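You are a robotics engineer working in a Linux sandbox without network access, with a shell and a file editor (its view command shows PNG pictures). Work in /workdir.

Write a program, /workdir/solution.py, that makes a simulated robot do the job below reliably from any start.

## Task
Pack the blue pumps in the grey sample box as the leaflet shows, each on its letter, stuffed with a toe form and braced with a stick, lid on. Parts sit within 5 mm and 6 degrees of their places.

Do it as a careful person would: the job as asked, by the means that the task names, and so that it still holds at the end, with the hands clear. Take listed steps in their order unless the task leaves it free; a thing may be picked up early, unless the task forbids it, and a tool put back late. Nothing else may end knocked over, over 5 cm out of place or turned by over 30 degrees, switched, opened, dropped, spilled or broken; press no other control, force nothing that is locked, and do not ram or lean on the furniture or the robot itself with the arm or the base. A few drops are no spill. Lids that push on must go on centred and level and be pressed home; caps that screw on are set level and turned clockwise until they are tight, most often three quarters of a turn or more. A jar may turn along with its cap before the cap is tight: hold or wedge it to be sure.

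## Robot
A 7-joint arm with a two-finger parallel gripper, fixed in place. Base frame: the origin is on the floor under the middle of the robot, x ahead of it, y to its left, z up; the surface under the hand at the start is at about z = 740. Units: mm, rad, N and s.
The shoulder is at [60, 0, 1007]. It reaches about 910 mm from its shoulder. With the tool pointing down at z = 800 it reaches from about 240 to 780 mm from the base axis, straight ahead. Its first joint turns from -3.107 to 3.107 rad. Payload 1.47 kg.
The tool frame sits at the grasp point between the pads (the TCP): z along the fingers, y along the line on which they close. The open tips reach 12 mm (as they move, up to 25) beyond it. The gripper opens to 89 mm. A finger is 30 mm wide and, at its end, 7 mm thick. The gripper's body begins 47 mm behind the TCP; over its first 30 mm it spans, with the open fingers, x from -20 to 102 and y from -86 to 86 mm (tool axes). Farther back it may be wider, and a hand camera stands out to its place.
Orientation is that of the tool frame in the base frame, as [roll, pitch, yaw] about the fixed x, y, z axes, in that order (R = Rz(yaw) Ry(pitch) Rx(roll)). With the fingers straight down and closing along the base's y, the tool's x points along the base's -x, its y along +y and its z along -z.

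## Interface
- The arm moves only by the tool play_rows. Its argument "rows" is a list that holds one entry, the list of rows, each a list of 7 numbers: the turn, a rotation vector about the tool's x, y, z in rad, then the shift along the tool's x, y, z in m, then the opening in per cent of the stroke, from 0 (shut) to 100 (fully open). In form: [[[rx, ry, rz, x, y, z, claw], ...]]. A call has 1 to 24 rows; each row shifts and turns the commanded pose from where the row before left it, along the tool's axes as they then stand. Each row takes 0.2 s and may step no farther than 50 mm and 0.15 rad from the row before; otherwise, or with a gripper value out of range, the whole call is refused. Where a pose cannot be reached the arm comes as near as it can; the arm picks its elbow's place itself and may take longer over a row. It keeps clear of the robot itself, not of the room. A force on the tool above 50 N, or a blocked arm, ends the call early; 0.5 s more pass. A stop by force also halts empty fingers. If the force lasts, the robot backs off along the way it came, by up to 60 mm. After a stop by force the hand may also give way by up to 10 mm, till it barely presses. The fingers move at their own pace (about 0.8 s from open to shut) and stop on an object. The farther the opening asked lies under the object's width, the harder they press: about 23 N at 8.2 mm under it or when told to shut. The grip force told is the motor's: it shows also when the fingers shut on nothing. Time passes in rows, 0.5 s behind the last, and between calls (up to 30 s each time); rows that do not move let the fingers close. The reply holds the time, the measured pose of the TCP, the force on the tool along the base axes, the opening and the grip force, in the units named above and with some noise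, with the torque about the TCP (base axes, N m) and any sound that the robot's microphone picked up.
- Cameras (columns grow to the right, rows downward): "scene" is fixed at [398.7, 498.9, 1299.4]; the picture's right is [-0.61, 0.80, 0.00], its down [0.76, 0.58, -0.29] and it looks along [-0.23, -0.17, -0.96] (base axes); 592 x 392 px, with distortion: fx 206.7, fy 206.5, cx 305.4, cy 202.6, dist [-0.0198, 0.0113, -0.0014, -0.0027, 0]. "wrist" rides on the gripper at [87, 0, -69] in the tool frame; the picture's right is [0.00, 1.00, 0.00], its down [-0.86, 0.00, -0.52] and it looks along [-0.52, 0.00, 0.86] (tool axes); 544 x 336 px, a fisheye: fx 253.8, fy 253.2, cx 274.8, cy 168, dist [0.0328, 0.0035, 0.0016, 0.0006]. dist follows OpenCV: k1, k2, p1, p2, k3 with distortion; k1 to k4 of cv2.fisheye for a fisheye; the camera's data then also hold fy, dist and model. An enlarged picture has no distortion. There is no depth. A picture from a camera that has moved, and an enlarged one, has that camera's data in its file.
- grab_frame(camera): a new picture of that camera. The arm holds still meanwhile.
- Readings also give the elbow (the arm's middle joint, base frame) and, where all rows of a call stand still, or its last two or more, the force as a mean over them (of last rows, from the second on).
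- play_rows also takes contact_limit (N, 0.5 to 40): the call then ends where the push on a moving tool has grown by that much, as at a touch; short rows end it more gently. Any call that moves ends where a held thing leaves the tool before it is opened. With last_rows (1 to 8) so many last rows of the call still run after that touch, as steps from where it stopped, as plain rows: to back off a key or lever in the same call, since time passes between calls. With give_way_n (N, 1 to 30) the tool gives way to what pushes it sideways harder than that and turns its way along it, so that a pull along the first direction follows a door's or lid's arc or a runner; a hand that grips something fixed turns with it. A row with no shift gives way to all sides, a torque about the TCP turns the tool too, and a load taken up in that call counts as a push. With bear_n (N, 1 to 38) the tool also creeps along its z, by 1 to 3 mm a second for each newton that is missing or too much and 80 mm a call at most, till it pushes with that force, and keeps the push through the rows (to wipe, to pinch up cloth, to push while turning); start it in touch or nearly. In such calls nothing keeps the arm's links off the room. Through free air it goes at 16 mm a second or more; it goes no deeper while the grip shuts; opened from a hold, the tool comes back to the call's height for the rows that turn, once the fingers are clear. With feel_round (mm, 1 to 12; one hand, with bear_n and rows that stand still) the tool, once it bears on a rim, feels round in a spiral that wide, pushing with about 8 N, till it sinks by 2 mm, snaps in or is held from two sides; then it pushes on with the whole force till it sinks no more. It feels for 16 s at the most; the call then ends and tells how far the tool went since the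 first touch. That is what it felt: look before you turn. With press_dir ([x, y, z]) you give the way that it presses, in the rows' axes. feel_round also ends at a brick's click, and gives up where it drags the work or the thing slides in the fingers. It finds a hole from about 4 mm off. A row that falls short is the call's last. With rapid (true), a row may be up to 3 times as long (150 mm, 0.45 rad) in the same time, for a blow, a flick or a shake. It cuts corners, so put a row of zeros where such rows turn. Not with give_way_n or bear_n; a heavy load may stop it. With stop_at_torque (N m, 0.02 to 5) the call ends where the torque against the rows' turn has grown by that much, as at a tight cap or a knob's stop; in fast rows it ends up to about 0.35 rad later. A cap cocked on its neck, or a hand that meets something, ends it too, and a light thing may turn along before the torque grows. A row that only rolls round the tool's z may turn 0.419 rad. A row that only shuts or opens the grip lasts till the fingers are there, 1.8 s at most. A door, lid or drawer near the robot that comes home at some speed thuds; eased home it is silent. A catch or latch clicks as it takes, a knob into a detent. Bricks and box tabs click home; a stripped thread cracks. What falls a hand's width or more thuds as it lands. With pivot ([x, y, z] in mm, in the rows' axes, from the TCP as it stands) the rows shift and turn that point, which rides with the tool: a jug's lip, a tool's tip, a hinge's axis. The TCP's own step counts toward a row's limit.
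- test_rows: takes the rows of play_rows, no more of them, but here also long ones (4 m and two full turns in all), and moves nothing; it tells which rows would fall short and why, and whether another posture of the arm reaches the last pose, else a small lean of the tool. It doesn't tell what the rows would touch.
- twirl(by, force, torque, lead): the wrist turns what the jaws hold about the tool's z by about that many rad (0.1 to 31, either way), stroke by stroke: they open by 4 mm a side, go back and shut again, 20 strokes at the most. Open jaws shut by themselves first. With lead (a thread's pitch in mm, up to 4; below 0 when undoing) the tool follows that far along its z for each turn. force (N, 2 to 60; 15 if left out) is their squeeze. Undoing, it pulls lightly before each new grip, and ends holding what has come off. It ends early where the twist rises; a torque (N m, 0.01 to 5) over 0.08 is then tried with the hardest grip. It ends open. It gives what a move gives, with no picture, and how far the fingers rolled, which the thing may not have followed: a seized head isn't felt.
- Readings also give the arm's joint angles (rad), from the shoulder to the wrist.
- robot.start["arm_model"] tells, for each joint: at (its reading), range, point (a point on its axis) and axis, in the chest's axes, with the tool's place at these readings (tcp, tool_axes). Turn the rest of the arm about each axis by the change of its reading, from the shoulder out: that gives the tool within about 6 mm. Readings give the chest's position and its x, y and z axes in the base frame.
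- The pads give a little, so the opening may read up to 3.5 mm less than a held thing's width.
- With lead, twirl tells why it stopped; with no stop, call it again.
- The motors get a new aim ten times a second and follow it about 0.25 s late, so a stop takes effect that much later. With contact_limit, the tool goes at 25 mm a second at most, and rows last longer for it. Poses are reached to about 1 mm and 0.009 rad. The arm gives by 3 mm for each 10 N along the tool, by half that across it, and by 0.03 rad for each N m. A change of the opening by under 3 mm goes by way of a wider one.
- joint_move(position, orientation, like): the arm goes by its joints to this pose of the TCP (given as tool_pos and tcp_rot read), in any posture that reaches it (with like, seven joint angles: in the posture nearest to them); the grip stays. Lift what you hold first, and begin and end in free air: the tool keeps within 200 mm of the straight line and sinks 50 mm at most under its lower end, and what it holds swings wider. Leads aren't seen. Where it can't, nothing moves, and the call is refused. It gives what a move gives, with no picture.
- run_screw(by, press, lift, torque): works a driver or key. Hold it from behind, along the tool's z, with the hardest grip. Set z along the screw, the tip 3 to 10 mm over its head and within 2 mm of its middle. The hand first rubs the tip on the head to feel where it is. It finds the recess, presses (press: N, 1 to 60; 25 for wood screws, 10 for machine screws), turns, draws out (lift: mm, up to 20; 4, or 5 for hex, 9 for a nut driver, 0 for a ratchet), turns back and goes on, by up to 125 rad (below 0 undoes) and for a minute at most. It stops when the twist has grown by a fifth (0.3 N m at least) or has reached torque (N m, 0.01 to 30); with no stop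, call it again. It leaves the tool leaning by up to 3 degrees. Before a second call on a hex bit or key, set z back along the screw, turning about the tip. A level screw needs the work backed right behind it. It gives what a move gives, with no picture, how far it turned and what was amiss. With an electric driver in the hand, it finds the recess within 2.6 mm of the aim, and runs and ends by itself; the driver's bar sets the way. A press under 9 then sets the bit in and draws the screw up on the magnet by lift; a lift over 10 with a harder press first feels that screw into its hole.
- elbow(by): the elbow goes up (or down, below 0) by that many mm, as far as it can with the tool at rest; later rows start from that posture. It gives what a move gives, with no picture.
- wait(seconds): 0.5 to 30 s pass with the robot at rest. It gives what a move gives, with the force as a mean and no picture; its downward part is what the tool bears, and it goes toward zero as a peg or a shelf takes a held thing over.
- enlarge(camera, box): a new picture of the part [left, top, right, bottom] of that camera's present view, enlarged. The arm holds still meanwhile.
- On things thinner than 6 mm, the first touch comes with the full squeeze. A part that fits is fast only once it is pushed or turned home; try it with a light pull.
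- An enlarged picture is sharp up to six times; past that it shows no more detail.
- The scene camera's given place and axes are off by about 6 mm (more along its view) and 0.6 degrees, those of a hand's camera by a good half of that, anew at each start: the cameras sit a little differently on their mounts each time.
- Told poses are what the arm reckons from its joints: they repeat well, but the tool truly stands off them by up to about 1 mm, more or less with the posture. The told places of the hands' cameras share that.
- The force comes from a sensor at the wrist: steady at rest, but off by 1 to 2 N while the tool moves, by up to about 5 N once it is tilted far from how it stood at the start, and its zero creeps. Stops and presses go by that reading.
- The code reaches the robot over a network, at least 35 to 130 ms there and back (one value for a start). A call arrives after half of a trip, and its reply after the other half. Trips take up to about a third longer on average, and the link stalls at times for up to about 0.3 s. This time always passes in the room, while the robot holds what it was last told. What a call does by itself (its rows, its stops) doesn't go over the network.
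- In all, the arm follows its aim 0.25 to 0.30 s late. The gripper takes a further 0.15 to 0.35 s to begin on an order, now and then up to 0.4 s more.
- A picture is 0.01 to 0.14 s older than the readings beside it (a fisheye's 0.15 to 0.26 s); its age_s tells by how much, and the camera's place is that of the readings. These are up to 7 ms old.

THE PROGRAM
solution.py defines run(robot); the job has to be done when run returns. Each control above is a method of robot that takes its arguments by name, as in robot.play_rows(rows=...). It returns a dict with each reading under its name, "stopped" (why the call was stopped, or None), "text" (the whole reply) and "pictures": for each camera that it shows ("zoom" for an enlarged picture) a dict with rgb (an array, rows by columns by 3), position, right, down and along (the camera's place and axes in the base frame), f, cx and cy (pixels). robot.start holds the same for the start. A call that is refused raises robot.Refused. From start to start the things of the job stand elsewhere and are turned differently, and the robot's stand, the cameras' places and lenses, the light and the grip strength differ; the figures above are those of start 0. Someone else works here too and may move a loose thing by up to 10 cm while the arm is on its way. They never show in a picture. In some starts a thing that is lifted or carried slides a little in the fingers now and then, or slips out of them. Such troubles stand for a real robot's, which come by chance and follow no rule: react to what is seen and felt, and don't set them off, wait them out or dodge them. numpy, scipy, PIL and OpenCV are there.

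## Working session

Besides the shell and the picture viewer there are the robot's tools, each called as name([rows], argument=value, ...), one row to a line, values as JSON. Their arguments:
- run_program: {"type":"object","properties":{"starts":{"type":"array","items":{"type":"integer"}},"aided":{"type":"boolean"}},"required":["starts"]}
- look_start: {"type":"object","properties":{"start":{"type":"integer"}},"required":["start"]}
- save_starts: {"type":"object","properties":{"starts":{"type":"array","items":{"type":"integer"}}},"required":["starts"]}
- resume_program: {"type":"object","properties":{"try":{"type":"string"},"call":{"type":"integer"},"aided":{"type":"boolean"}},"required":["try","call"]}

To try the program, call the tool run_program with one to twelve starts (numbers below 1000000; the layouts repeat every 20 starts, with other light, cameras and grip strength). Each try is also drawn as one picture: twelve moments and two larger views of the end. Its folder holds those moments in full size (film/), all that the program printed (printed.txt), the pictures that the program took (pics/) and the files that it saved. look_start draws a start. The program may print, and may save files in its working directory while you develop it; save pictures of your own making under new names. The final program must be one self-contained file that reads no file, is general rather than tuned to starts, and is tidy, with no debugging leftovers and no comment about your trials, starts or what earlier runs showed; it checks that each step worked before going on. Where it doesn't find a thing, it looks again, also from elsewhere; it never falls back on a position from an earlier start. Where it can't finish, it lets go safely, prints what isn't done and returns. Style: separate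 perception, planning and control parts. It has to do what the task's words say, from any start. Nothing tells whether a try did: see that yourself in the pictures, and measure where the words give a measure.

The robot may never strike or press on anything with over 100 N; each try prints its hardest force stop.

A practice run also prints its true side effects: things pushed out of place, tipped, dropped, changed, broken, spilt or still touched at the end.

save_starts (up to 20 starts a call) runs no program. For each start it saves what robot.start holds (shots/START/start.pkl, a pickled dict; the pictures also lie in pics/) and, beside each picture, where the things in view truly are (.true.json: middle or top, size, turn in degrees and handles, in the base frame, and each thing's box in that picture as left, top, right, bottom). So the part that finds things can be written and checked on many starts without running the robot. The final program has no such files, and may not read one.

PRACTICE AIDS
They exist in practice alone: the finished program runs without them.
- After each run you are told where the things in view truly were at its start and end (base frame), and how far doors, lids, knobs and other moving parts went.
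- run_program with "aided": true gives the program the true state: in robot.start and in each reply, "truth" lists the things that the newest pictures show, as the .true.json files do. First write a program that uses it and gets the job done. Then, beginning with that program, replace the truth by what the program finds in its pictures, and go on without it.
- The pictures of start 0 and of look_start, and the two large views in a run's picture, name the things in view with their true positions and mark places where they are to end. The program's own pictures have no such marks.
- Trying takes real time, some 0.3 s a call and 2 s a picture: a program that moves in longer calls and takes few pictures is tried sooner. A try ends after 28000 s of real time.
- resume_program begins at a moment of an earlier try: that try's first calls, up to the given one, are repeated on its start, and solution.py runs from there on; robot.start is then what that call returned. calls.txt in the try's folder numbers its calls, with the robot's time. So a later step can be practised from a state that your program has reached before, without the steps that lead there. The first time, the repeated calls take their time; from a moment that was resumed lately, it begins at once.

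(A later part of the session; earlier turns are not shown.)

```bash
cd /workdir; wc -l dev/src/*.py; ls runs | tail -20
```

```text
   88 dev/src/10_geometry.py
   86 dev/src/20_mesh.py
  285 dev/src/25_parts.py
  472 dev/src/30_vision.py
  152 dev/src/40_eye.py
  412 dev/src/50_planning.py
   86 dev/src/60_control.py
  298 dev/src/70_job.py
 1879 total
021_start20
022_start20
023_start41
023_start42
023_start43
023_start44
023_start45
023_start46
023_start47
023_start48
024_start41
025_start48
026_start41
026_start44
026_start47
026_start48
026_start49
026_start50
026_start51
026_start52
```

```bash
cd /workdir; cat dev/src/70_job.py
```

```text
# ======================================================================================
# The job
# ======================================================================================

ATTEMPTS = 7
SURVEYS = [[(250, 310), (190, 0), (250, -310)], [(150, -380), (240, -170), (240, 170), (150, 380)]]


class Packer:
    """Carries out the leaflet's steps and checks each of them."""

    def __init__(self, robot):
        self.arm, self.kit = Arm(robot), Kit()
        self.eye = Eye(self.kit)

    # Moving

    def body(self):
        body = hand(self.arm.opening)
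        return body + self.kit.load.solids.at(self.kit.hold) if self.kit.load else body

    def go(self, poses, **manner):
        if not self.arm.follow(poses, **manner):
            raise Trouble(self.arm.stopped)

    def creep(self, poses):
        self.go(poses, step=6, contact_limit=6)

    def rise(self):
        way, _ = way_out(room(self.kit.known(self.kit.load)), self.body(), self.arm.pose)
        self.creep(way)

    def travel(self, goal):
        first, *way = route(self.kit.station, self.body(), self.arm.pose, goal)
        self.creep([first])
        self.go(way)
        self.arm.raise_elbow()
        self.creep([goal])

    # Looking

    def look(self):
        picture = self.arm.picture()
        if self.kit.load:
            self.kit.move(self.kit.load, self.arm.pose @ self.kit.hold)
        return self.eye.view(picture, self.arm.pose, self.arm.opening)

    def look_from(self, pose):
        self.travel(pose)
        return self.look()

    def scan(self, places):
        station = self.kit.station
        return [self.look_from(lookout(station, carry(station.pose, (x, y, 0)), 420)) for x, y in places]

    def find_table(self):
        start = to_polar(self.arm.pose)[0]
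        for bearing in np.clip(start + np.array([0, -0.8, 0.8, -1.6, 1.6]), -2.0, 1.7):
            pose = overhead(carry(shift(*SHOULDER[:2]) @ turn(z=bearing), (440, 0, 0)), 440)
            self.arm.swing(pose, upright_posture(pose))
            view = self.look()
            if self.eye.find_table([view]):
                return view
        raise Trouble("the table is not to be seen")

    def survey(self):
        """Finds all the things, and how the camera sits on the hand."""
        kit, eye = self.kit, self.eye
        views = [self.find_table(), *self.scan(SURVEYS[0])]
        for part in kit.parts[1:]:
            eye.locate(part, views)
            if part is kit.lid:
                eye.balance(views)
        for part in kit.parts:
            if part.pose is None:
                self.find(part)
        eye.tell_pumps_apart(views)
        eye.calibrate(views + self.views_of_box())

    def views_of_box(self):
        return [self.look_from(self.kit.box.pose @ downward(0, 0, 215, spin)) for spin in (0, np.pi)]

    def find(self, part, view=None):
        """Looks for a part in the view at hand, then from above its last place, then everywhere."""
        if part.pose is not None:
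            if view and self.eye.locate(part, [view], nearby=True):
                return
            above = raised(self.arm.pose, 130) if self.kit.load else lookout(self.kit.station, part.pose[:3, 3], 380)
            if self.eye.locate(part, [self.look_from(above)], nearby=True):
                return
        for places in () if self.kit.load else SURVEYS:
            if self.eye.locate(part, self.scan(places)):
                return
        raise Trouble(f"the {part.name} is not to be seen")

    def confirm(self, part):
        """Checks from here that a part and its neighbours are still where the plan has them."""
        planned, here, view = part.pose, self.arm.pose, self.look()
        self.find(part, view)
        distance, angle = gap(planned, part.pose)
        if distance > 9 or angle > rad(9) or gap(here, self.arm.pose)[0] > 3:
            raise Trouble(f"the {part.name} is not where it was")
        loose = [other for other in self.kit.known(part, self.kit.station, self.kit.load) if not other.host]
        for other in self.eye.missed(view, loose):
            before = other.pose
            if self.eye.locate(other, [view], nearby=True) and gap(before, other.pose)[0] > 9:
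                raise Trouble(f"the {other.name} is not where it was")
        return view

    # Handling

    def come_down(self, part, way, opening):
        """Follows a way down to a part, looking before and after; returns how far off the plan was."""
        planned = part.pose
        self.arm.set_opening(opening)
        self.travel(way[0])
        self.confirm(part)
        self.creep([part.pose @ inverse(planned) @ pose for pose in way])
        view = self.look()
        if not any(self.eye.still_there(thing, view) for thing in [part, *self.kit.riders(part)]):
            raise Trouble(f"the {part.name} is not under the hand")
        return part.pose @ inverse(planned)

    def drag(self, task):
        """Slides a part with the finger tips to where it can be gripped."""
        arm, part = self.arm, task.part
        way, touch, slide = plan_drag(self.kit, task)
        touch = self.come_down(part, way, TOUCH_OPENING) @ touch
        if arm.follow([raised(touch, 8), raised(touch, -5)], step=2, contact_limit=3):
            raise Trouble(f"the {part.name} is not felt")
        start = arm.pose
        arm.wipe(slide @ start, 4)
        part.pose = shift(*(arm.pose - start)[:2, 3]) @ part.pose
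        self.go([raised(arm.pose, 20)], step=6)
        self.rise()
        self.find(part)

    def turn_box(self, closing):
        """Takes the box by its wall and turns it a little toward the robot."""
        arm, box = self.arm, self.kit.box
        pinch, move = plan_box_turn(self.kit, closing)
        pinch = self.come_down(box, [raised(pinch, 45), raised(pinch, 30)], 18) @ pinch
        self.creep([pinch])
        arm.set_opening(0)
        if 1 < arm.opening < 4:
            self.go(straight(arm.pose, move @ arm.pose), step=4)
            self.kit.move(box, move @ box.pose)
        arm.set_opening(18)
        self.go([raised(arm.pose, 110)], step=12)
        self.find(box, self.look())

    def stage_lid(self, closing):
        """Slides the lid out over the table's edge, which also makes room behind it."""
        if not helpful_slides(self.kit, closing):
            self.turn_box(closing)
        self.drag(closing)

    def fetch(self, task):
        kit, arm, part = self.kit, self.arm, task.part
        for _ in range(3):
            plan = plan_pick(kit, task)
            if plan:
                break
            self.drag(task)
        else:
            raise Trouble(f"the {part.name} does not slide")
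        grip, hold, way = plan
        if len(task.postures) and arm.pose[2, 2] < -0.3:
            self.find(part)
            for posture in task.postures:
                arm.swing(arm.pose_at(posture), posture)
        self.come_down(part, way, task.opening)
        tool = part.pose @ grip
        self.creep([tool @ shift(z=-task.standoff), tool])
        arm.set_opening(0)
        kit.load, kit.hold = part, hold
        if not task.fills(arm.opening):
            raise Trouble(f"the fingers have not closed on the {part.name}")
        self.creep([raised(arm.pose, 16)])
        self.rise()

    def sight_seat(self, task, view):
        """Refits the load and what guides it."""
        if not self.eye.refit_load(view):
            raise Trouble(f"the {task.part.name} is not seen in the hand")
        for guide in task.guides:
            self.eye.track(guide, [view])
        if task.part is self.kit.lid and not self.eye.still_there(task.host, view, SHADED_BOX):
            self.find(task.host)
            raise Trouble("the box is not where it was")

    def deliver(self, task):
        kit, arm = self.kit, self.arm
        self.travel(aloft(self.body(), task.tool_path(kit.hold)[0]))
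        self.sight_seat(task, self.look() if task.part is kit.lid else self.confirm(kit.box))
        first = task.tool_path(kit.hold)[0]
        self.creep([aloft(self.body(), first), first])
        self.sight_seat(task, self.look())
        path = task.tool_path(kit.hold)
        arm.follow(path, step=2, contact_limit=task.push)
        if gap(arm.pose, path[-1])[0] > task.slack:
            self.go([pose for pose in path[:0:-1] if pose[2, 3] > arm.pose[2, 3]] + path[:1], step=4)
            raise Trouble(f"the {task.part.name} does not go in")
        self.let_go(task)
        task.part.host = task.host
        kit.move(task.part, task.host.pose @ task.seat)
        self.rise()

    def let_go(self, task):
        self.arm.set_opening(task.release)
        self.kit.load = None
        self.go(task.lead_out(self.arm.pose), step=5)

    def verify(self, task, views):
        if not self.eye.track(task.part, views, (3, 3, 1, 0.02, 0.02, 0.05)):
            raise Trouble(f"the {task.part.name} is not seen in its place")
        distance, angle = task.misfit()
        if distance > 4.5 or angle > 5.5:
            raise Trouble(f"the {task.part.name} is off by {distance:.1f} mm and {angle:.1f} degrees")

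    def press_home(self):
        """Presses on the lid's middle if it is down on the box; tells whether it is."""
        arm, reach = self.arm, finger_reach(TOUCH_OPENING)
        tool = shift(*carry(self.kit.lid.pose, LID_HEIGHT * UP)) @ downward(0, 0, reach, heading(self.kit.station.pose))
        home = at_height(tool, TABLE + BOX_HEIGHT + CARD + reach)
        self.travel(raised(home, 60))
        felt = not arm.follow([raised(home, 35), raised(home, -5)], step=2, contact_limit=3)
        down = felt and arm.pose[2, 3] < home[2, 3] + 3
        if down:
            arm.wipe(arm.pose, 12)
        self.go([raised(home, 100)], step=15)
        return down

    def nudge_lid(self, across, stroke):
        start, end = plan_nudge(self.kit, across, stroke)
        self.travel(raised(start, 60))
        self.creep([start])
        self.arm.follow([end], step=2, contact_limit=8)
        self.go([start, raised(start, 60)], step=8)

    def press_lid(self, task):
        """Nudges the lid off the box's rim if it rides there, and presses it home."""
        kit = self.kit
        self.arm.set_opening(TOUCH_OPENING)
        for nudge in (0, 7), (0, 7), (1, 5), (-1, 10), (0, 10), (1, 12):
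            if not self.eye.find_lid_on_box(self.look_from(lookout(kit.station, kit.box.pose[:3, 3], 400))):
                raise Trouble("the lid is not on the box")
            if kit.lid.pose[2, 3] < TABLE + task.seat[2, 3] + 7 and self.press_home():
                return
            self.nudge_lid(*nudge)
        raise Trouble("the lid does not go down")

    def back_off(self, task):
        if self.kit.load and not task.fills(self.arm.opening):
            self.arm.set_opening(task.opening)
            self.kit.load = None
        self.rise()

    def insist(self, step, task):
        for _ in range(ATTEMPTS):
            try:
                return step(task)
            except Trouble as trouble:
                print(f"Once more: {trouble}.")
                self.back_off(task)
        raise Trouble(f"the {task.part.name} is not packed")

    def put_in(self, task):
        if not self.kit.load:
            self.fetch(task)
        self.deliver(task)

    def carry_out(self, task):
        self.insist(self.put_in, task)
        if task.part is self.kit.lid:
            self.insist(self.press_lid, task)
        else:
            try:
                self.verify(task, [self.look()])
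            except Trouble as trouble:
                print(trouble)

    def pack(self):
        self.survey()
        tasks = packing_order(self.kit)
        for task in tasks:
            if task.part is self.kit.carton:
                self.insist(self.stage_lid, tasks[-1])
            if task.part is self.kit.lid:
                self.views_of_box()
            self.carry_out(task)


def run(robot):
    try:
        Packer(robot).pack()
    except Trouble as trouble:
        print(f"Not done: {trouble}.")
```

```bash
cd /workdir; cat dev/src/50_planning.py
```

```text
# ======================================================================================
# Planning
# ======================================================================================

DOWN = turn(x=np.pi)
ARM_LENGTH, WRIST_BACK, WRIST_SIDE = 648.0, 247.0, 76.0
SPIN_LIMIT = rad(168)
SAFE_HEIGHT = TABLE + BOX_HEIGHT + 18
WIDE_BERTH = 25.0
TOUCH_OPENING = 4.0
RETREAT = 28.0
UNFIT = 100.0
# The stand's plate, the arm's foot, and the mast on the plate.
ROBOT_SOLIDS = [(-135, 165, -130, 215, 0, TABLE), (-15, 135, -75, 75, 0, 1100), (-127, -77, 143, 193, 0, 1600)]
MAST = np.array([-102.0, 168.0])


class Trouble(Exception):
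    """A step did not go as planned."""


def downward(x=0.0, y=0.0, z=0.0, spin=0.0):
    """The tool pointing down, with its camera standing out toward the direction `spin`."""
    return shift(x, y, z) @ turn(z=spin) @ DOWN


def to_polar(tool):
    """A tool pose as bearing, radius, height, spin from that bearing, and lean after that spin."""
    offset = tool[:3, 3] - SHOULDER
    bearing = np.arctan2(offset[1], offset[0])
    local = turn(z=-bearing) @ tool
    lean = unit(np.cross(-UP, local[:3, 2])) * (np.pi - tilt(local))
    spin = heading(turn(*-lean) @ local)
    return np.array([bearing, np.hypot(*offset[:2]), tool[2, 3], spin, *carry(turn(z=-spin), lean)[:2]])


def from_polar(polar):
    bearing, radius, height, spin, *lean = polar
    return (shift(*SHOULDER[:2]) @ turn(z=bearing) @ shift(radius, 0, height)
            @ turn(z=spin) @ turn(*lean) @ DOWN)


def overhead(point, height):
    """The tool pose in which the camera looks straight down on a point from this height."""
    bearing, radius, *_ = to_polar(downward(*point))
    return from_polar([bearing, radius - 39, TABLE + height - 104, 0, 0, -rad(31)])


def lookout(station, point, height):
    """A pose over the free part of the table from which the camera has a good view of a point."""
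    x, y, _ = carry(inverse(station.pose), point)
    return overhead(carry(station.pose, (np.clip(x, 60, 250), np.clip(y, -380, 380), 0)), height)


def spare_reach(tool):
    """By how much the arm is longer than it has to be for this pose."""
    back = carry(inverse(tool), SHOULDER) + WRIST_BACK * UP
    return ARM_LENGTH - np.hypot(np.hypot(*back[:2]) - WRIST_SIDE, back[2])


def strain(tool):
    """Zero for a pose that the arm takes with ease, and more the nearer it is to its limits."""
    _, radius, _, spin, *_ = to_polar(tool)
    past_mast = np.linalg.norm(carry(tool, -WRIST_BACK * UP)[:2] - MAST)
    return (max(0, 14 - spare_reach(tool)) + max(0, 190 - radius) + max(0, 185 - past_mast) / 3
            + max(0, np.degrees(abs(spin) - SPIN_LIMIT)))


def upright_posture(tool):
    """Joint angles, roughly, with the elbow up over the line from the shoulder to the wrist."""
    bearing, _, _, spin, *_ = to_polar(tool)
    return np.array([bearing, -0.2, 0, 2.0, 0, 1.3, -spin])


def levelling_postures(station):
    """Joint angles that lay the tool level at the table's left, the elbow passing ahead of the mast."""
    postures = rad(np.linspace((-40, 0, 90, 115, -20, 60, 10), (28, 48, 82, 128, -113, 133, 44), 3))
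    postures[:, 0] += heading(station.pose)
    return postures


def hand(opening):
    return Solids.within(hand_bounds(opening))


def room(parts):
    """The blocks that the hand and its load have to keep clear of."""
    return sum((part.solids.at(part.pose) for part in parts), Solids.within(ROBOT_SOLIDS))


def straight(start, goal, step=15.0):
    """Poses along the straight way, the goal included."""
    distance, angle = gap(start, goal)
    count = max(1, int(np.ceil(max(distance / step, angle / 0.1))))
    return [blend(start, goal, (k + 1) / count) for k in range(count)]


def sweep(start, goal):
    """Poses along a way round the robot on which the wrist stays within its range."""
    a, b = to_polar(start), to_polar(goal)
    span = np.abs(b - a)
    count = max(1, int(np.ceil(max(gap(start, goal)[0] / 36, (span[0] + np.linalg.norm(span[3:])) / 0.14))))
    return [from_polar(a + (b - a) * (k + 1) / count) for k in range(count)]


def overhead_room(station):
    """What bounds travel: the furniture, and loose things wherever they may have been moved."""
    layer = Solids.within([-40, TABLE_DEPTH, -900, 900, 0, BOX_HEIGHT + 10 - WIDE_BERTH])
    return room([station]) + layer.at(station.pose)


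def route(station, body, start, goal):
    """A sweep well clear of everything, whose ends have straight ways to the two poses."""
    fixed = overhead_room(station)

    def ends(pose):
        needed = min(WIDE_BERTH, fixed.clearance(body, [pose])) - 1
        for offset in itertools.product((0, -90, -180, -280), (0, 90, -90), (0, 60, 130)):
            end = shift(*station.pose[:3, :3] @ offset) @ pose
            leg = straight(pose, end)
            if (max(map(strain, leg)) <= strain(pose) + 4 and fixed.clearance(body, [end]) >= WIDE_BERTH
                    and fixed.clearance(body, leg) >= needed):
                yield np.linalg.norm(offset), end

    pairs = sorted(itertools.product(ends(start), ends(goal)), key=lambda pair: pair[0][0] + pair[1][0])
    for (_, first), (_, last) in pairs:
        way = sweep(first, last)
        if min(map(spare_reach, way)) > 3 and fixed.clearance(body, way) >= WIDE_BERTH - 1:
            return [first, *way]
    raise Trouble("there is no clear way")


def aloft(body, pose):
    """The pose, raised until the hand and its load are at the travelling height."""
    return raised(pose, max(0, SAFE_HEIGHT - body.at(pose).lowest()))


def way_out(obstacles, body, first):
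    """Poses that lead from close work up to the travelling height, and how clear they stay."""
    enough = min(8, obstacles.clearance(body, [first]) - 1)
    options = []
    for distance, bearing in [(0, 0), *itertools.product((35, 70, 110), np.arange(8) * np.pi / 4)]:
        aside = shift(distance * np.cos(bearing), distance * np.sin(bearing)) @ first
        way = [first, aside, aloft(body, aside)]
        margin = obstacles.clearance(body, straight(first, aside) + straight(aside, way[2]))
        margin = min(margin, 12 - strain(aside), 12 - strain(way[2]))
        if margin >= enough:
            return way, margin
        options.append((margin - distance / 30, len(options), way, margin))
    return max(options)[2:]


def awkwardness(obstacles, body, poses):
    """Zero for roomy poses within easy reach, and UNFIT or more for those that cannot be taken."""
    clearance, effort = obstacles.clearance(body, poses), max(map(strain, poses))
    return max(0, 12 - clearance) + effort + UNFIT * (clearance < 3 or effort > 8)


def about(point, rotation):
    """The pose that turns about an axis through this point."""
    return shift(*point) @ rotation @ shift(*np.negative(point))


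class Task:
    """How a part is gripped, and how it gets to its seat in the part that takes it, its host.

    `grips` are (cost, tool pose in the part's frame).  `lead_in` lists the part's poses in the
    host's frame, from the one at which it is last looked at to the one at which it is let go.
    `openings` are those before the grip, in it and after it.  The lead-in ends at a push of `push`,
    and may end `slack` short.
    """

    def __init__(self, part, host, seat, grips, openings, lead_in):
        self.part, self.host, self.seat, self.grips = part, host, seat, grips
        self.opening, self.width, self.release = openings
        self.lead_in = lead_in
        self.turns = [(0, symmetry) for symmetry in part.symmetries]
        self.standoff, self.postures, self.guides = 32, [], [host]
        self.push, self.slack = 3, 5
        self.handholds = [(0, 0, part.shape.high[2])]

    def fills(self, opening):
        """Whether shut fingers that stand this far apart can have the part between them."""
        return max(0.5 * self.width, self.width - 4) < opening < self.width + 2.5

    def aim(self):
        return self.host.pose

    def tool_path(self, hold):
        """The tool's poses along the lead-in."""
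        return [self.aim() @ pose @ inverse(hold) for pose in self.lead_in]

    def lead_out(self, tool):
        """The tool's poses after it has let go."""
        return [tool @ shift(z=-RETREAT)]

    def misfit(self):
        """How far, in mm across and in degrees, the part is from its seat."""
        seat = self.host.pose @ self.seat
        off = inverse(seat) @ self.part.nearest(self.part.pose, seat)
        angle = np.arccos(min(off[0, 0], 1)) if self.part.name == "stick" else gap(np.eye(4), off)[1]
        return np.linalg.norm(off[:3, 3]), np.degrees(angle)


def divider_task(kit):
    """The divider passes the box's rim over the pockets, and only then moves back into the bay."""
    grips = [(0, symmetry @ downward(50, 0, 72)) for symmetry in kit.divider.symmetries]
    seat = shift(BAY_MIDDLE, 0, CARD)
    lead_in = [shift(x, 0, z) @ seat for x, z in ((9, 74), (-1, 68), (0, 45), (0, -0.5))]
    task = Task(kit.divider, kit.box, seat, grips, (30, 2.6, 14), lead_in)
    task.slack = 8
    return task


def pump_task(kit, pump, side):
    """A pump is pinched by that wall of its heel cup which will face the divider."""
    seat = shift(BAY_MIDDLE, side * SHOE_LANE, CARD) @ turn(z=np.pi * (side < 0))
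    grips = [(cost, downward(-68, -26.3, 69.4, rad(spin))) for cost, spin in ((0, 6), (8, 186))]
    task = Task(pump, kit.box, seat, grips, (24, 5.7, 9), [seat @ shift(0, 1, z) for z in (14, -0.5)])
    task.handholds = [(60, 0, 35)]
    return task


def form_task(form, pump, side):
    """A form is held by its fork and slid down the insole, rolled so that the hand clears the box."""
    y, angle = -4.3 * side, rad(5 if side > 0 else 8)
    roll = about((10, 0, 0), turn(z=-0.4 * angle)) @ about((0, 0, 12), turn(x=angle))
    grips = [(cost + lean / 3, about((-12.5, 0, 23), turn(y=rad(lean))) @ downward(-28, 0, 47.9, spin))
             for cost, spin in ((0, np.pi), (8, 0)) for lean in (0, 10, 20)]
    lead_in = [shift(x, y, z) @ about((-11, 0, 0), turn(y=rad(dive))) @ roll
               for x, z, dive in ((12, 27, 6), (28, 20, 7), (43, 13.5, 4), (55, 9.3, 0))]
    task = Task(form, pump, shift(53, y, 5.5), grips, (29, 18, 23), lead_in)
    task.handholds, task.push = [(10, 0, 21.5)], 5
    return task


class Bracing(Task):
    """A stick comes down ahead of its seat, to pass the heel cup's rim, and drops into the fork."""

    def __init__(self, stick, form, pump, side):
        seat = shift(39.5, -4.3 * side, 26) @ turn(y=rad(9)) @ shift(-75)
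        lead_in = [shift(x, 0, z) @ seat @ turn(x=rad(10)) for x, z in ((6, 17), (0, 10), (0, 0))]
        grips = [(0, downward(24, 0, 19.7)), (1, downward(20, 0, 19.7))]
        super().__init__(stick, pump, seat, grips, (20, 7, 13), lead_in)
        self.turns = [(abs(roll) / 10, flip @ turn(x=rad(roll)))
                      for flip in stick.symmetries for roll in range(-30, 31, 6)]
        self.guides, self.slack = [pump, form], 8

    def aim(self):
        """The pump's frame, turned about the stick's rear end so that the stick points at the fork."""
        pump, form = self.guides
        rear, fork = carry(self.seat, (-75, 0, 0)), carry(inverse(pump.pose) @ form.pose, (-20, 0, 25))
        return pump.pose @ about(rear, turn(z=np.clip((fork - rear)[1] / 140, -0.05, 0.05)))


def pocket_task(kit, part, side, tips, drop):
    """A thing for a pocket is held by its ends, with the finger tips `tips` mm over its foot."""
    length = part.shape.high[0] - part.shape.low[0]
    seat = shift(POCKET_X, side * POCKET_Y, POCKET_FLOOR) @ turn(z=np.pi / 2)
    grips = [(abs(lean) / 3, shift(z=tips + 15.5 * abs(np.sin(rad(lean)))) @ turn(x=rad(lean))
              @ downward(0, 0, finger_reach(length), spin))
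             for spin in (np.pi / 2, -np.pi / 2) for lean in (0, 10, -10, 20, -20) if abs(lean) <= 2 * tips]
    task = Task(part, kit.box, seat, grips, (length + 14, length, length + 6), [raised(seat, 18), raised(seat, drop)])
    task.handholds += [(x, 0, part.shape.high[2]) for x in (14, -14)]
    return task


class Closing(Task):
    """The lid is held by one end and hooked over the box's far end, one corner after the other."""

    def __init__(self, kit):
        def tilted(ahead, above, roll=0, swerve=0):
            end = LID_LENGTH / 2 - CARD
            return (shift(ahead - end, 0, BOX_HEIGHT + above) @ turn(z=swerve / LID_LENGTH)
                    @ turn(y=rad(9)) @ turn(x=rad(roll)) @ shift(end))

        pinch = shift(z=-finger_reach(LID_HEIGHT))
        grips = [(abs(skew) / 3, shift(14 - LID_LENGTH / 2, 0, LID_HEIGHT / 2) @ turn(z=rad(skew))
                  @ turn(y=np.pi / 2) @ turn(z=np.pi / 2) @ pinch) for skew in range(-12, 17, 4)]
        lead_in = [tilted(7, 68, 5, -4), tilted(7, 46.5, 5, -4), tilted(7, 46.5, 5, 3), tilted(7, 38, 0, 2),
                   tilted(6, 27), tilted(1.5, 27)]
        seat = shift(z=BOX_HEIGHT + CARD - LID_HEIGHT)
        super().__init__(kit.lid, kit.box, seat, grips, (50, LID_HEIGHT, 50), lead_in)
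        self.standoff, self.postures, self.guides = 45, levelling_postures(kit.station), []

    def lead_out(self, tool):
        """The lower finger slopes down before it is drawn out, or the lid's wall catches on its tip."""
        wall = carry(self.host.pose, (-LID_LENGTH / 2, 0, BOX_HEIGHT + 18))
        sloped = about(wall, turn(*self.host.pose[:3, 1] * rad(20))) @ tool
        return [sloped, sloped @ shift(z=-RETREAT)]


def packing_order(kit):
    """The leaflet's steps. The left pump and the carton go on the box's +y side."""
    sides = (1, -1)
    return [divider_task(kit),
            *(pump_task(kit, pump, side) for pump, side in zip(kit.pumps, sides)),
            *map(form_task, kit.forms, kit.pumps, sides),
            *map(Bracing, kit.sticks, kit.forms, kit.pumps, sides),
            pocket_task(kit, kit.carton, 1, 13, -0.5), pocket_task(kit, kit.sachet, -1, 8.5, 3.5),
            Closing(kit)]


def seating_cost(kit, task, hold):
    """How awkward it is to bring a part to its seat when it sits in the hand like this."""
    path, body = task.tool_path(hold), hand(task.release)
    path += task.lead_out(path[-1])
    snug = room([kit.box]).clearance(body, path)
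    return awkwardness(room([kit.station]), body, path) + max(0, -snug) + UNFIT * (snug < -4)


def rank_grips(kit, task, pose):
    """(cost, tool pose in the part's frame, resulting hold) for a part in this pose, best first."""
    around, body = room(kit.known(task.part)), hand(task.opening)
    options = []
    for (cost, grip), (extra, turned) in itertools.product(task.grips, task.turns):
        tool = pose @ turned @ grip
        cost += extra + awkwardness(around, body, [tool, tool @ shift(z=-task.standoff)])
        if cost < UNFIT:
            options.append((cost + seating_cost(kit, task, inverse(grip)), turned @ grip, inverse(grip)))
    return sorted((option for option in options if option[0] < UNFIT), key=lambda option: option[0])


def plan_pick(kit, task):
    """The grip, the hold and the way down to it, for a part as it lies; None if there is none."""
    around = room(kit.known(task.part))
    for _, grip, hold in rank_grips(kit, task, task.part.pose)[:6]:
        way, margin = way_out(around, hand(task.opening), task.part.pose @ grip @ shift(z=-task.standoff))
        if margin > 2:
            return grip, hold, way[::-1]
    return None


def touches(kit, task):
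    """(cost, tool pose) for ways to set the finger tips on top of a part, best first."""
    part, body = task.part, hand(TOUCH_OPENING)
    around, itself = room(kit.known(part)), part.solids.at(part.pose)
    tips = rectangle(-15.5, 15.5, -9, 9, finger_reach(TOUCH_OPENING))
    directions, options = np.arange(12) * np.pi / 6, []
    for spin, (lean, toward) in itertools.product(directions, [(0, 0), *itertools.product((12, 24, 36), directions)]):
        tool = kit.station.pose @ turn(*rad(lean) * np.array([np.cos(toward), np.sin(toward)])) @ downward(spin=spin)
        corners = carry(tool, tips)
        lowest = corners[corners[:, 2] < corners[:, 2].min() + 2].mean(axis=0)
        for handhold in task.handholds:
            touch = shift(*carry(part.pose, handhold) - lowest) @ tool
            cost = lean / 6 + abs(to_polar(touch)[3]) + np.ptp(corners[:, 2]) / 4 + abs(handhold[0]) / 10
            if strain(touch) < 8 and itself.clearance(body, [raised(touch, 5)]) > 0:
                options.append((cost + awkwardness(around, body, [touch, raised(touch, 20)]), touch))
    return sorted((option for option in options if option[0] < UNFIT), key=lambda option: option[0])


def helpful_slides(kit, task):
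    """Shifts across the table after which a part can be gripped, best first."""
    part = task.part
    around, loose = room(kit.known(part)), room(kit.known(part, kit.station))

    def room_along(poses):
        return min(7, loose.clearance(part.solids, poses), around.clearance(part.solids, [raised(p, 8) for p in poses]))

    options, needed = [], room_along([part.pose]) - 1
    for bearing in np.arange(24) * np.pi / 12:
        for distance in range(20, 200, 12):
            slide = shift(*kit.station.pose[:3, :3] @ (distance * np.cos(bearing), distance * np.sin(bearing), 0))
            x, y, _ = carry(inverse(kit.station.pose) @ slide @ part.pose, part.shape.corners).T
            if (x.mean() < max(70, 0.6 * part.shape.radius) or np.abs(y).max() > TABLE_SIDE + 4
                    or room_along([slide @ part.pose]) < needed):
                break
            options += [(cost + distance / 25, slide) for cost, *_ in rank_grips(kit, task, slide @ part.pose)[:1]]
    return sorted(options, key=lambda option: option[0])


def plan_box_turn(kit, closing):
    """A pinch on the box's near wall, and the least move of the box that brings the lid's seat in reach."""
    box, hold = kit.box, inverse(closing.grips[1][1])
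    around, outline = room(kit.known(box)), kit.lid.solids.at(closing.seat) + box.solids.at(raised(np.eye(4), 8))
    for angle, pull in itertools.product((5, 10, 15, 20), (0, 15, 30)):
        move = shift(*kit.station.pose[:3, 0] * -pull) @ about(box.pose[:3, 3], turn(z=rad(angle)))
        if (strain(move @ closing.tool_path(hold)[-1]) == 0
                and around.clearance(outline, [move @ box.pose]) > 6):
            pinches = [box.pose @ downward(0, 1 - BOX_WIDTH / 2, BOX_HEIGHT + 10, spin) for spin in (0, np.pi)]
            return min(pinches, key=strain), move
    raise Trouble("the box stands out of reach for the lid")


def plan_nudge(kit, across, stroke):
    """Where the fingers begin and end a push on the edge of a lid that rides on the box's rim.

    The push goes toward the edge that rides, or, with `across` at 1 or -1, along that edge.
    """
    lid, half = kit.lid.pose, np.array([LID_LENGTH, LID_WIDTH]) / 2
    need = 2 * half * lid[2, :2] + carry(inverse(lid), kit.box.pose[:3, 3] + BOX_HEIGHT * UP)[:2]
    uphill = np.sign(need) * (np.abs(need) == np.abs(need).max())
    way = across * np.array([-uphill[1], uphill[0]]) if across else uphill
    spot = carry(lid, (*half * (0.6 * abs(across) * uphill - way), LID_HEIGHT - 12))
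    push = shift(*spot) @ turn(z=heading(lid) + np.arctan2(way[1], way[0]))
    options = [[push @ downward(x - 15.5, 0, finger_reach(TOUCH_OPENING), spin) for x in (-9, stroke)]
               for spin in (0, np.pi)]
    return min(options, key=lambda poses: awkwardness(room([kit.station]), hand(TOUCH_OPENING), poses))


def plan_drag(kit, task):
    """The way down onto a part that cannot be gripped where it lies, the touch and the shift."""
    around, body = room(kit.known(task.part)), hand(TOUCH_OPENING)
    slides = helpful_slides(kit, task)
    for _, touch in touches(kit, task)[:12]:
        way, margin = way_out(around, body, raised(touch, 20))
        for _, slide in slides[:10] if margin > 2 else ():
            if awkwardness(around, body, straight(touch, slide @ touch)) < UNFIT:
                return way[::-1], touch, slide
    raise Trouble(f"the {task.part.name} cannot be gripped where it lies")
```

```bash
cd /workdir; cat dev/src/10_geometry.py dev/src/40_eye.py dev/src/60_control.py
```

```text
"""Packs a pair of pumps into the sample box in the leaflet's order.

Divider, pumps, toe forms, sticks, carton and sachet, lid.  Every part is found by fitting a
coloured model of it to the edges in wrist-camera pictures: before it is gripped, while it
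is held, and after it was put down.  Units are mm, rad and N; poses are 4 x 4 matrices.
"""
import itertools

import cv2
import numpy as np
from scipy.spatial.transform import Rotation

# ======================================================================================
# Geometry
# ======================================================================================

rad = np.radians
UP = np.array([0.0, 0.0, 1.0])


def shift(x=0.0, y=0.0, z=0.0):
    pose = np.eye(4)
    pose[:3, 3] = x, y, z
    return pose


def turn(x=0.0, y=0.0, z=0.0):
    """The pose that turns by this rotation vector."""
    pose = np.eye(4)
    pose[:3, :3] = cv2.Rodrigues(np.array([x, y, z], float))[0]
    return pose


def motion(step):
    """The pose for a shift and a rotation vector, given as six numbers."""
    return shift(*step[:3]) @ turn(*step[3:])


def inverse(pose):
    return np.linalg.inv(pose)


def carry(pose, points):
    return np.asarray(points, float) @ pose[:3, :3].T + pose[:3, 3]


def unit(vectors):
    vectors = np.asarray(vectors, float)
    return vectors / (np.linalg.norm(vectors, axis=-1, keepdims=True) + 1e-12)


def wrap(angle):
    return (angle + np.pi) % (2 * np.pi) - np.pi


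def heading(pose):
    return np.arctan2(pose[1, 0], pose[0, 0])


def tilt(pose):
    return np.arccos(np.clip(pose[2, 2], -1, 1))


def rotation_vector(pose):
    return Rotation.from_matrix(pose[:3, :3]).as_rotvec()


def gap(a, b):
    """Distance and angle between two poses."""
    between = inverse(a) @ b
    return np.linalg.norm(between[:3, 3]), np.linalg.norm(rotation_vector(between))


def blend(a, b, share):
    """The pose this share of the way from a to b."""
    pose = a @ turn(*rotation_vector(inverse(a) @ b) * share)
    pose[:3, 3] = a[:3, 3] + (b[:3, 3] - a[:3, 3]) * share
    return pose


def raised(pose, by):
    return shift(z=by) @ pose


def at_height(pose, z):
    return raised(pose, z - pose[2, 3])


# ======================================================================================
# Perception: where the things are
# ======================================================================================

CONVINCING = 0.33


def lying(shape, spread):
    """The spread of a guess that may slide and turn on what it lies on."""
    return spread, spread, 0, 0, 0, min(0.15, 1.3 * spread / shape.radius)


class Eye:
    """Keeps the poses of the kit's things up to date from wrist-camera pictures."""

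    def __init__(self, kit):
        self.kit, self.mount, self.tone = kit, None, 1.0

    def view(self, picture, tool, opening):
        """A picture made ready for use. The first one has to show the open fingers."""
        if self.mount is None:
            first = View(picture, np.zeros(6), tool, opening, 150 / np.median(picture["rgb"]))
            self.mount = seat_camera([first])
            self.tone = white_balance([first], [(FINGERTIPS, tool)], "hand")
        return View(picture, self.mount, tool, opening, self.tone)

    def scene(self, *but):
        return [(part.shape, part.pose) for part in self.kit.known(*but)]

    def find_table(self, views):
        station = self.kit.station
        spots = Chart(views, shift(*SHOULDER[:2], TABLE), (1600, 1600), 14).search(*table_swatch(), 3)
        best = max((fit(views, Guess(station.shape, spot, lying(station.shape, 15)), []) for spot in spots),
                   key=lambda guess: guess.merit)
        if best.merit > CONVINCING:
            station.pose = best.pose
        return best.merit > CONVINCING

    def balance(self, views):
        self.tone = white_balance(views, self.scene(), "table")
        for view in views:
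            view.retone(self.tone)

    def calibrate(self, views):
        """Refits the camera's seat together with all that the views show with open fingers."""
        parts = self.kit.known()
        guesses = [Guess(part.shape, part.pose, lying(part.shape, 5)) for part in parts]
        fingers = Guess(FINGERTIPS, np.eye(4), np.zeros(6), rides=True)
        self.mount = settle(views, [*guesses, fingers], [], (4, 2.5, 1.5, 1, 1), self.mount)
        for part, guess in zip(parts, guesses):
            part.pose = guess.pose

    def _fits(self, part, views, starts):
        """The part fitted from several starting poses, each time with what is packed into it."""
        others, cargo = self.scene(part), self._cargo(part)
        return [fit(views, Guess(part.shape, start, lying(part.shape, 6)),
                    others + [(shape, start @ pose) for shape, pose in cargo]) for start in starts]

    def _cargo(self, part):
        return [(rider.shape, inverse(part.pose) @ rider.pose) for rider in self.kit.riders(part)]

    def _likely_places(self, part, views, nearby):
        kit = self.kit
        cell = np.clip(part.shape.radius / 22, 3, 7)
        middle, size = kit.station.pose @ shift(TABLE_DEPTH / 2), (TABLE_DEPTH + 20, 2 * TABLE_SIDE + 20)
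        if nearby:
            middle, size = shift(*part.pose[:2, 3], TABLE), np.full(2, 240 + 2 * part.shape.radius)
        chart = Chart(views, middle, size, cell, self.scene(part))
        places = []
        for rest in part.rests:
            pattern = swatch([(part.shape, rest), *self._cargo(part)], cell)
            places += [spot @ rest for spot in chart.search(*pattern, 4, part.twofold)]
        if part in kit.sticks and kit.rest.pose is not None:
            places += [kit.rest.pose @ notch for notch in NOTCHES]
        return places

    def locate(self, part, views, nearby=False):
        """Searches the table, or the part's surroundings, for it; tells whether it was found."""
        last = [] if part.pose is None else [part.pose]
        guesses = self._fits(part, views, last + self._likely_places(part, views, nearby))
        merits = [guess.merit + 0.04 * (k < len(last)) for k, guess in enumerate(guesses)]
        for k, guess in enumerate(guesses):
            if part.twin and part.twin.pose is not None and gap(guess.pose, part.twin.pose)[0] < 20:
                merits[k] = 0
        best = guesses[int(np.argmax(merits))]
        if max(merits) <= CONVINCING:
            return False
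        pose = part.nearest(best.pose, part.pose) if last else best.pose
        unmoved = last and gap(pose, part.pose)[0] < 3
        self.kit.move(part, blend(part.pose, pose, 0.6) if unmoved else pose)
        return True

    def tell_pumps_apart(self, views):
        """Swaps the places of the two pumps if their outlines fit better that way."""
        left, right = self.kit.pumps
        others = self.scene(left, right)
        (left_here, left_there), (right_there, right_here) = (
            [fit(views, Guess(pump.shape, place.pose, lying(pump.shape, 6)), others) for place in (left, right)]
            for pump in (left, right))
        if left_there.merit + right_there.merit > left_here.merit + right_here.merit:
            left.pose, right.pose = left_there.pose, right_there.pose

    def track(self, part, views, spread=None):
        """Refits a part near where it was; tells whether it is there."""
        spread = lying(part.shape, 1.5) if spread is None else spread
        guess = fit(views, Guess(part.shape, part.pose, spread), self.scene(part) + [
            (rider.shape, rider.pose) for rider in self.kit.riders(part)])
        if guess.merit > CONVINCING:
            self.kit.move(part, guess.pose)
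        return guess.merit > CONVINCING

    def still_there(self, part, view, shape=None):
        """Whether a view, which need not be good for measuring, shows a part where it was."""
        guess = fit([view], Guess(shape or part.shape, part.pose, lying(part.shape, 3)), self.scene(part))
        distance, angle = gap(guess.pose, part.pose)
        return guess.merit > CONVINCING and distance < 4.5 and angle < rad(5)

    def find_lid_on_box(self, view):
        """Finds the lid down on the box or riding on its rim; tells whether it is there at all."""
        box, lid = self.kit.box, self.kit.lid
        sink = LID_HEIGHT - CARD
        starts = [shift(z=BOX_HEIGHT - sink * share) @ turn(x=x * sink / BOX_WIDTH, y=y * sink / BOX_LENGTH)
                  for share, x, y in ((1, 0, 0), (0, 0, 0), (0.5, 1, 0), (0.5, -1, 0), (0.5, 0, 1), (0.5, 0, -1))]
        best = max((fit([view], Guess(lid.shape, box.pose @ start, (7, 7, 3, 0.03, 0.02, 0.04)), [])
                    for start in starts), key=lambda guess: guess.merit)
        if best.merit > CONVINCING:
            lid.pose = best.pose
        return best.merit > CONVINCING

    def missed(self, view, parts):
        """Those of the parts that the view should show well, and does not."""
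        gone = []
        for part in parts:
            guess = Guess(part.shape, part.pose, lying(part.shape, 2))
            settle([view], [guess], [item for item in self.scene() if item[1] is not part.pose], (2.5,))
            if guess.seen > 45 and guess.support < 0.25:
                gone.append(part)
        return gone

    def refit_load(self, view):
        """Finds how the load sits in the fingers now; tells whether it is seen there."""
        kit, others = self.kit, self.scene(self.kit.load)
        firm, slid = (Guess(kit.load.shape, kit.hold, spread, shift(z=12), rides=True)
                      for spread in ((0.7, 0.6, 3, 0.03, 0.04, 0.03), (5, 1, 7, 0.06, 0.25, 0.06)))
        settle([view], [firm], others, (2.5, 1.4, 0.9))
        best = slid if fit([view], slid, others).merit > firm.merit + 0.12 else firm
        if best.merit > CONVINCING:
            kit.hold = best.pose
            kit.move(kit.load, view.tool @ kit.hold)
        return best.merit > CONVINCING


# ======================================================================================
# Control
# ======================================================================================


class Arm:
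    """Moves the tool through poses and keeps the latest readings."""

    def __init__(self, robot):
        self.robot = robot
        self.claw = 100.0
        self._note(robot.start)

    def _note(self, reply):
        self.pose = shift(*reply["tool_pos"])
        self.pose[:3, :3] = Rotation.from_euler("xyz", reply["tcp_rot"]).as_matrix()
        self.force = np.array(reply["ft_force"], float)
        self.opening = float(np.clip(reply["gripper_width"], 0, FULL_OPENING))
        self.joints = np.array(reply["joint angles"], float)
        self.stopped = reply["stopped"]
        self.reply = reply

    def _rows(self, poses, step):
        rows, here = [], self.pose
        for pose in poses:
            distance, angle = gap(here, pose)
            count = int(np.ceil(max(distance / step, angle / min(0.145, step / 100)) - 0.02))
            for there in [blend(here, pose, (k + 1) / count) for k in range(count)]:
                between = inverse(here) @ there
                rows.append([*rotation_vector(between), *between[:3, 3] / 1000, self.claw])
                here = there
        return rows

    def _play(self, rows, **options):
        self._note(self.robot.play_rows(rows=[np.array(rows, float).tolist()], **options))

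    def follow(self, poses, step=48.0, **options):
        """Goes through the poses in rows of at most `step` mm; tells whether nothing stopped it."""
        rows = self._rows(poses, step)
        for part in np.array_split(rows + [[0] * 6 + [self.claw]], len(rows) // 24 + 1) if rows else ():
            self._play(part, **options)
            if self.stopped:
                return False
        distance, angle = gap(self.pose, poses[-1])
        if distance > 7 or angle > 0.06:
            raise Trouble("the arm falls short")
        return True

    def wipe(self, goal, force):
        """Builds up a downward push on what the tool touches, and keeps it on the way to the goal."""
        rows = [[0] * 6 + [self.claw]] * 6 + self._rows([goal], max(6, gap(self.pose, goal)[0] / 17))
        self._play(rows, bear_n=force, press_dir=(-self.pose[2, :3]).tolist())

    def set_opening(self, opening):
        claw = float(np.clip(100 * opening / FULL_OPENING, 0, 100))
        if claw != self.claw:
            self.claw = claw
            self._play([[0] * 6 + [claw]] * 2)

    def picture(self):
        return self.robot.grab_frame(camera="wrist")["pictures"]["wrist"]

    def raise_elbow(self):
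        """Brings the elbow back up if it has drifted to one side."""
        if abs(self.joints[2]) > 0.6:
            self._note(self.robot.elbow(by=300))

    def pose_at(self, joints):
        """Where the tool is, roughly, at these joint angles."""
        model = self.robot.start["arm_model"]
        pose, tool = shift(z=SHOULDER[2]), shift(*model["tcp"])
        tool[:3, :3] = Rotation.from_matrix(np.transpose(model["tool_axes"])).as_matrix()
        for angle, at, point, axis in zip(joints, model["at"], model["point"], model["axis"]):
            pose = pose @ about(point, turn(*unit(axis) * (angle - at)))
        return pose @ tool

    def swing(self, goal, posture):
        """Goes to a pose by the joints, into the posture nearest to this one."""
        angles = Rotation.from_matrix(goal[:3, :3]).as_euler("xyz")
        try:
            self._note(self.robot.joint_move(position=goal[:3, 3].tolist(), orientation=angles.tolist(),
                                             like=posture.tolist()))
        except self.robot.Refused as refusal:
            raise Trouble(f"the arm cannot swing there ({refusal})") from None
```

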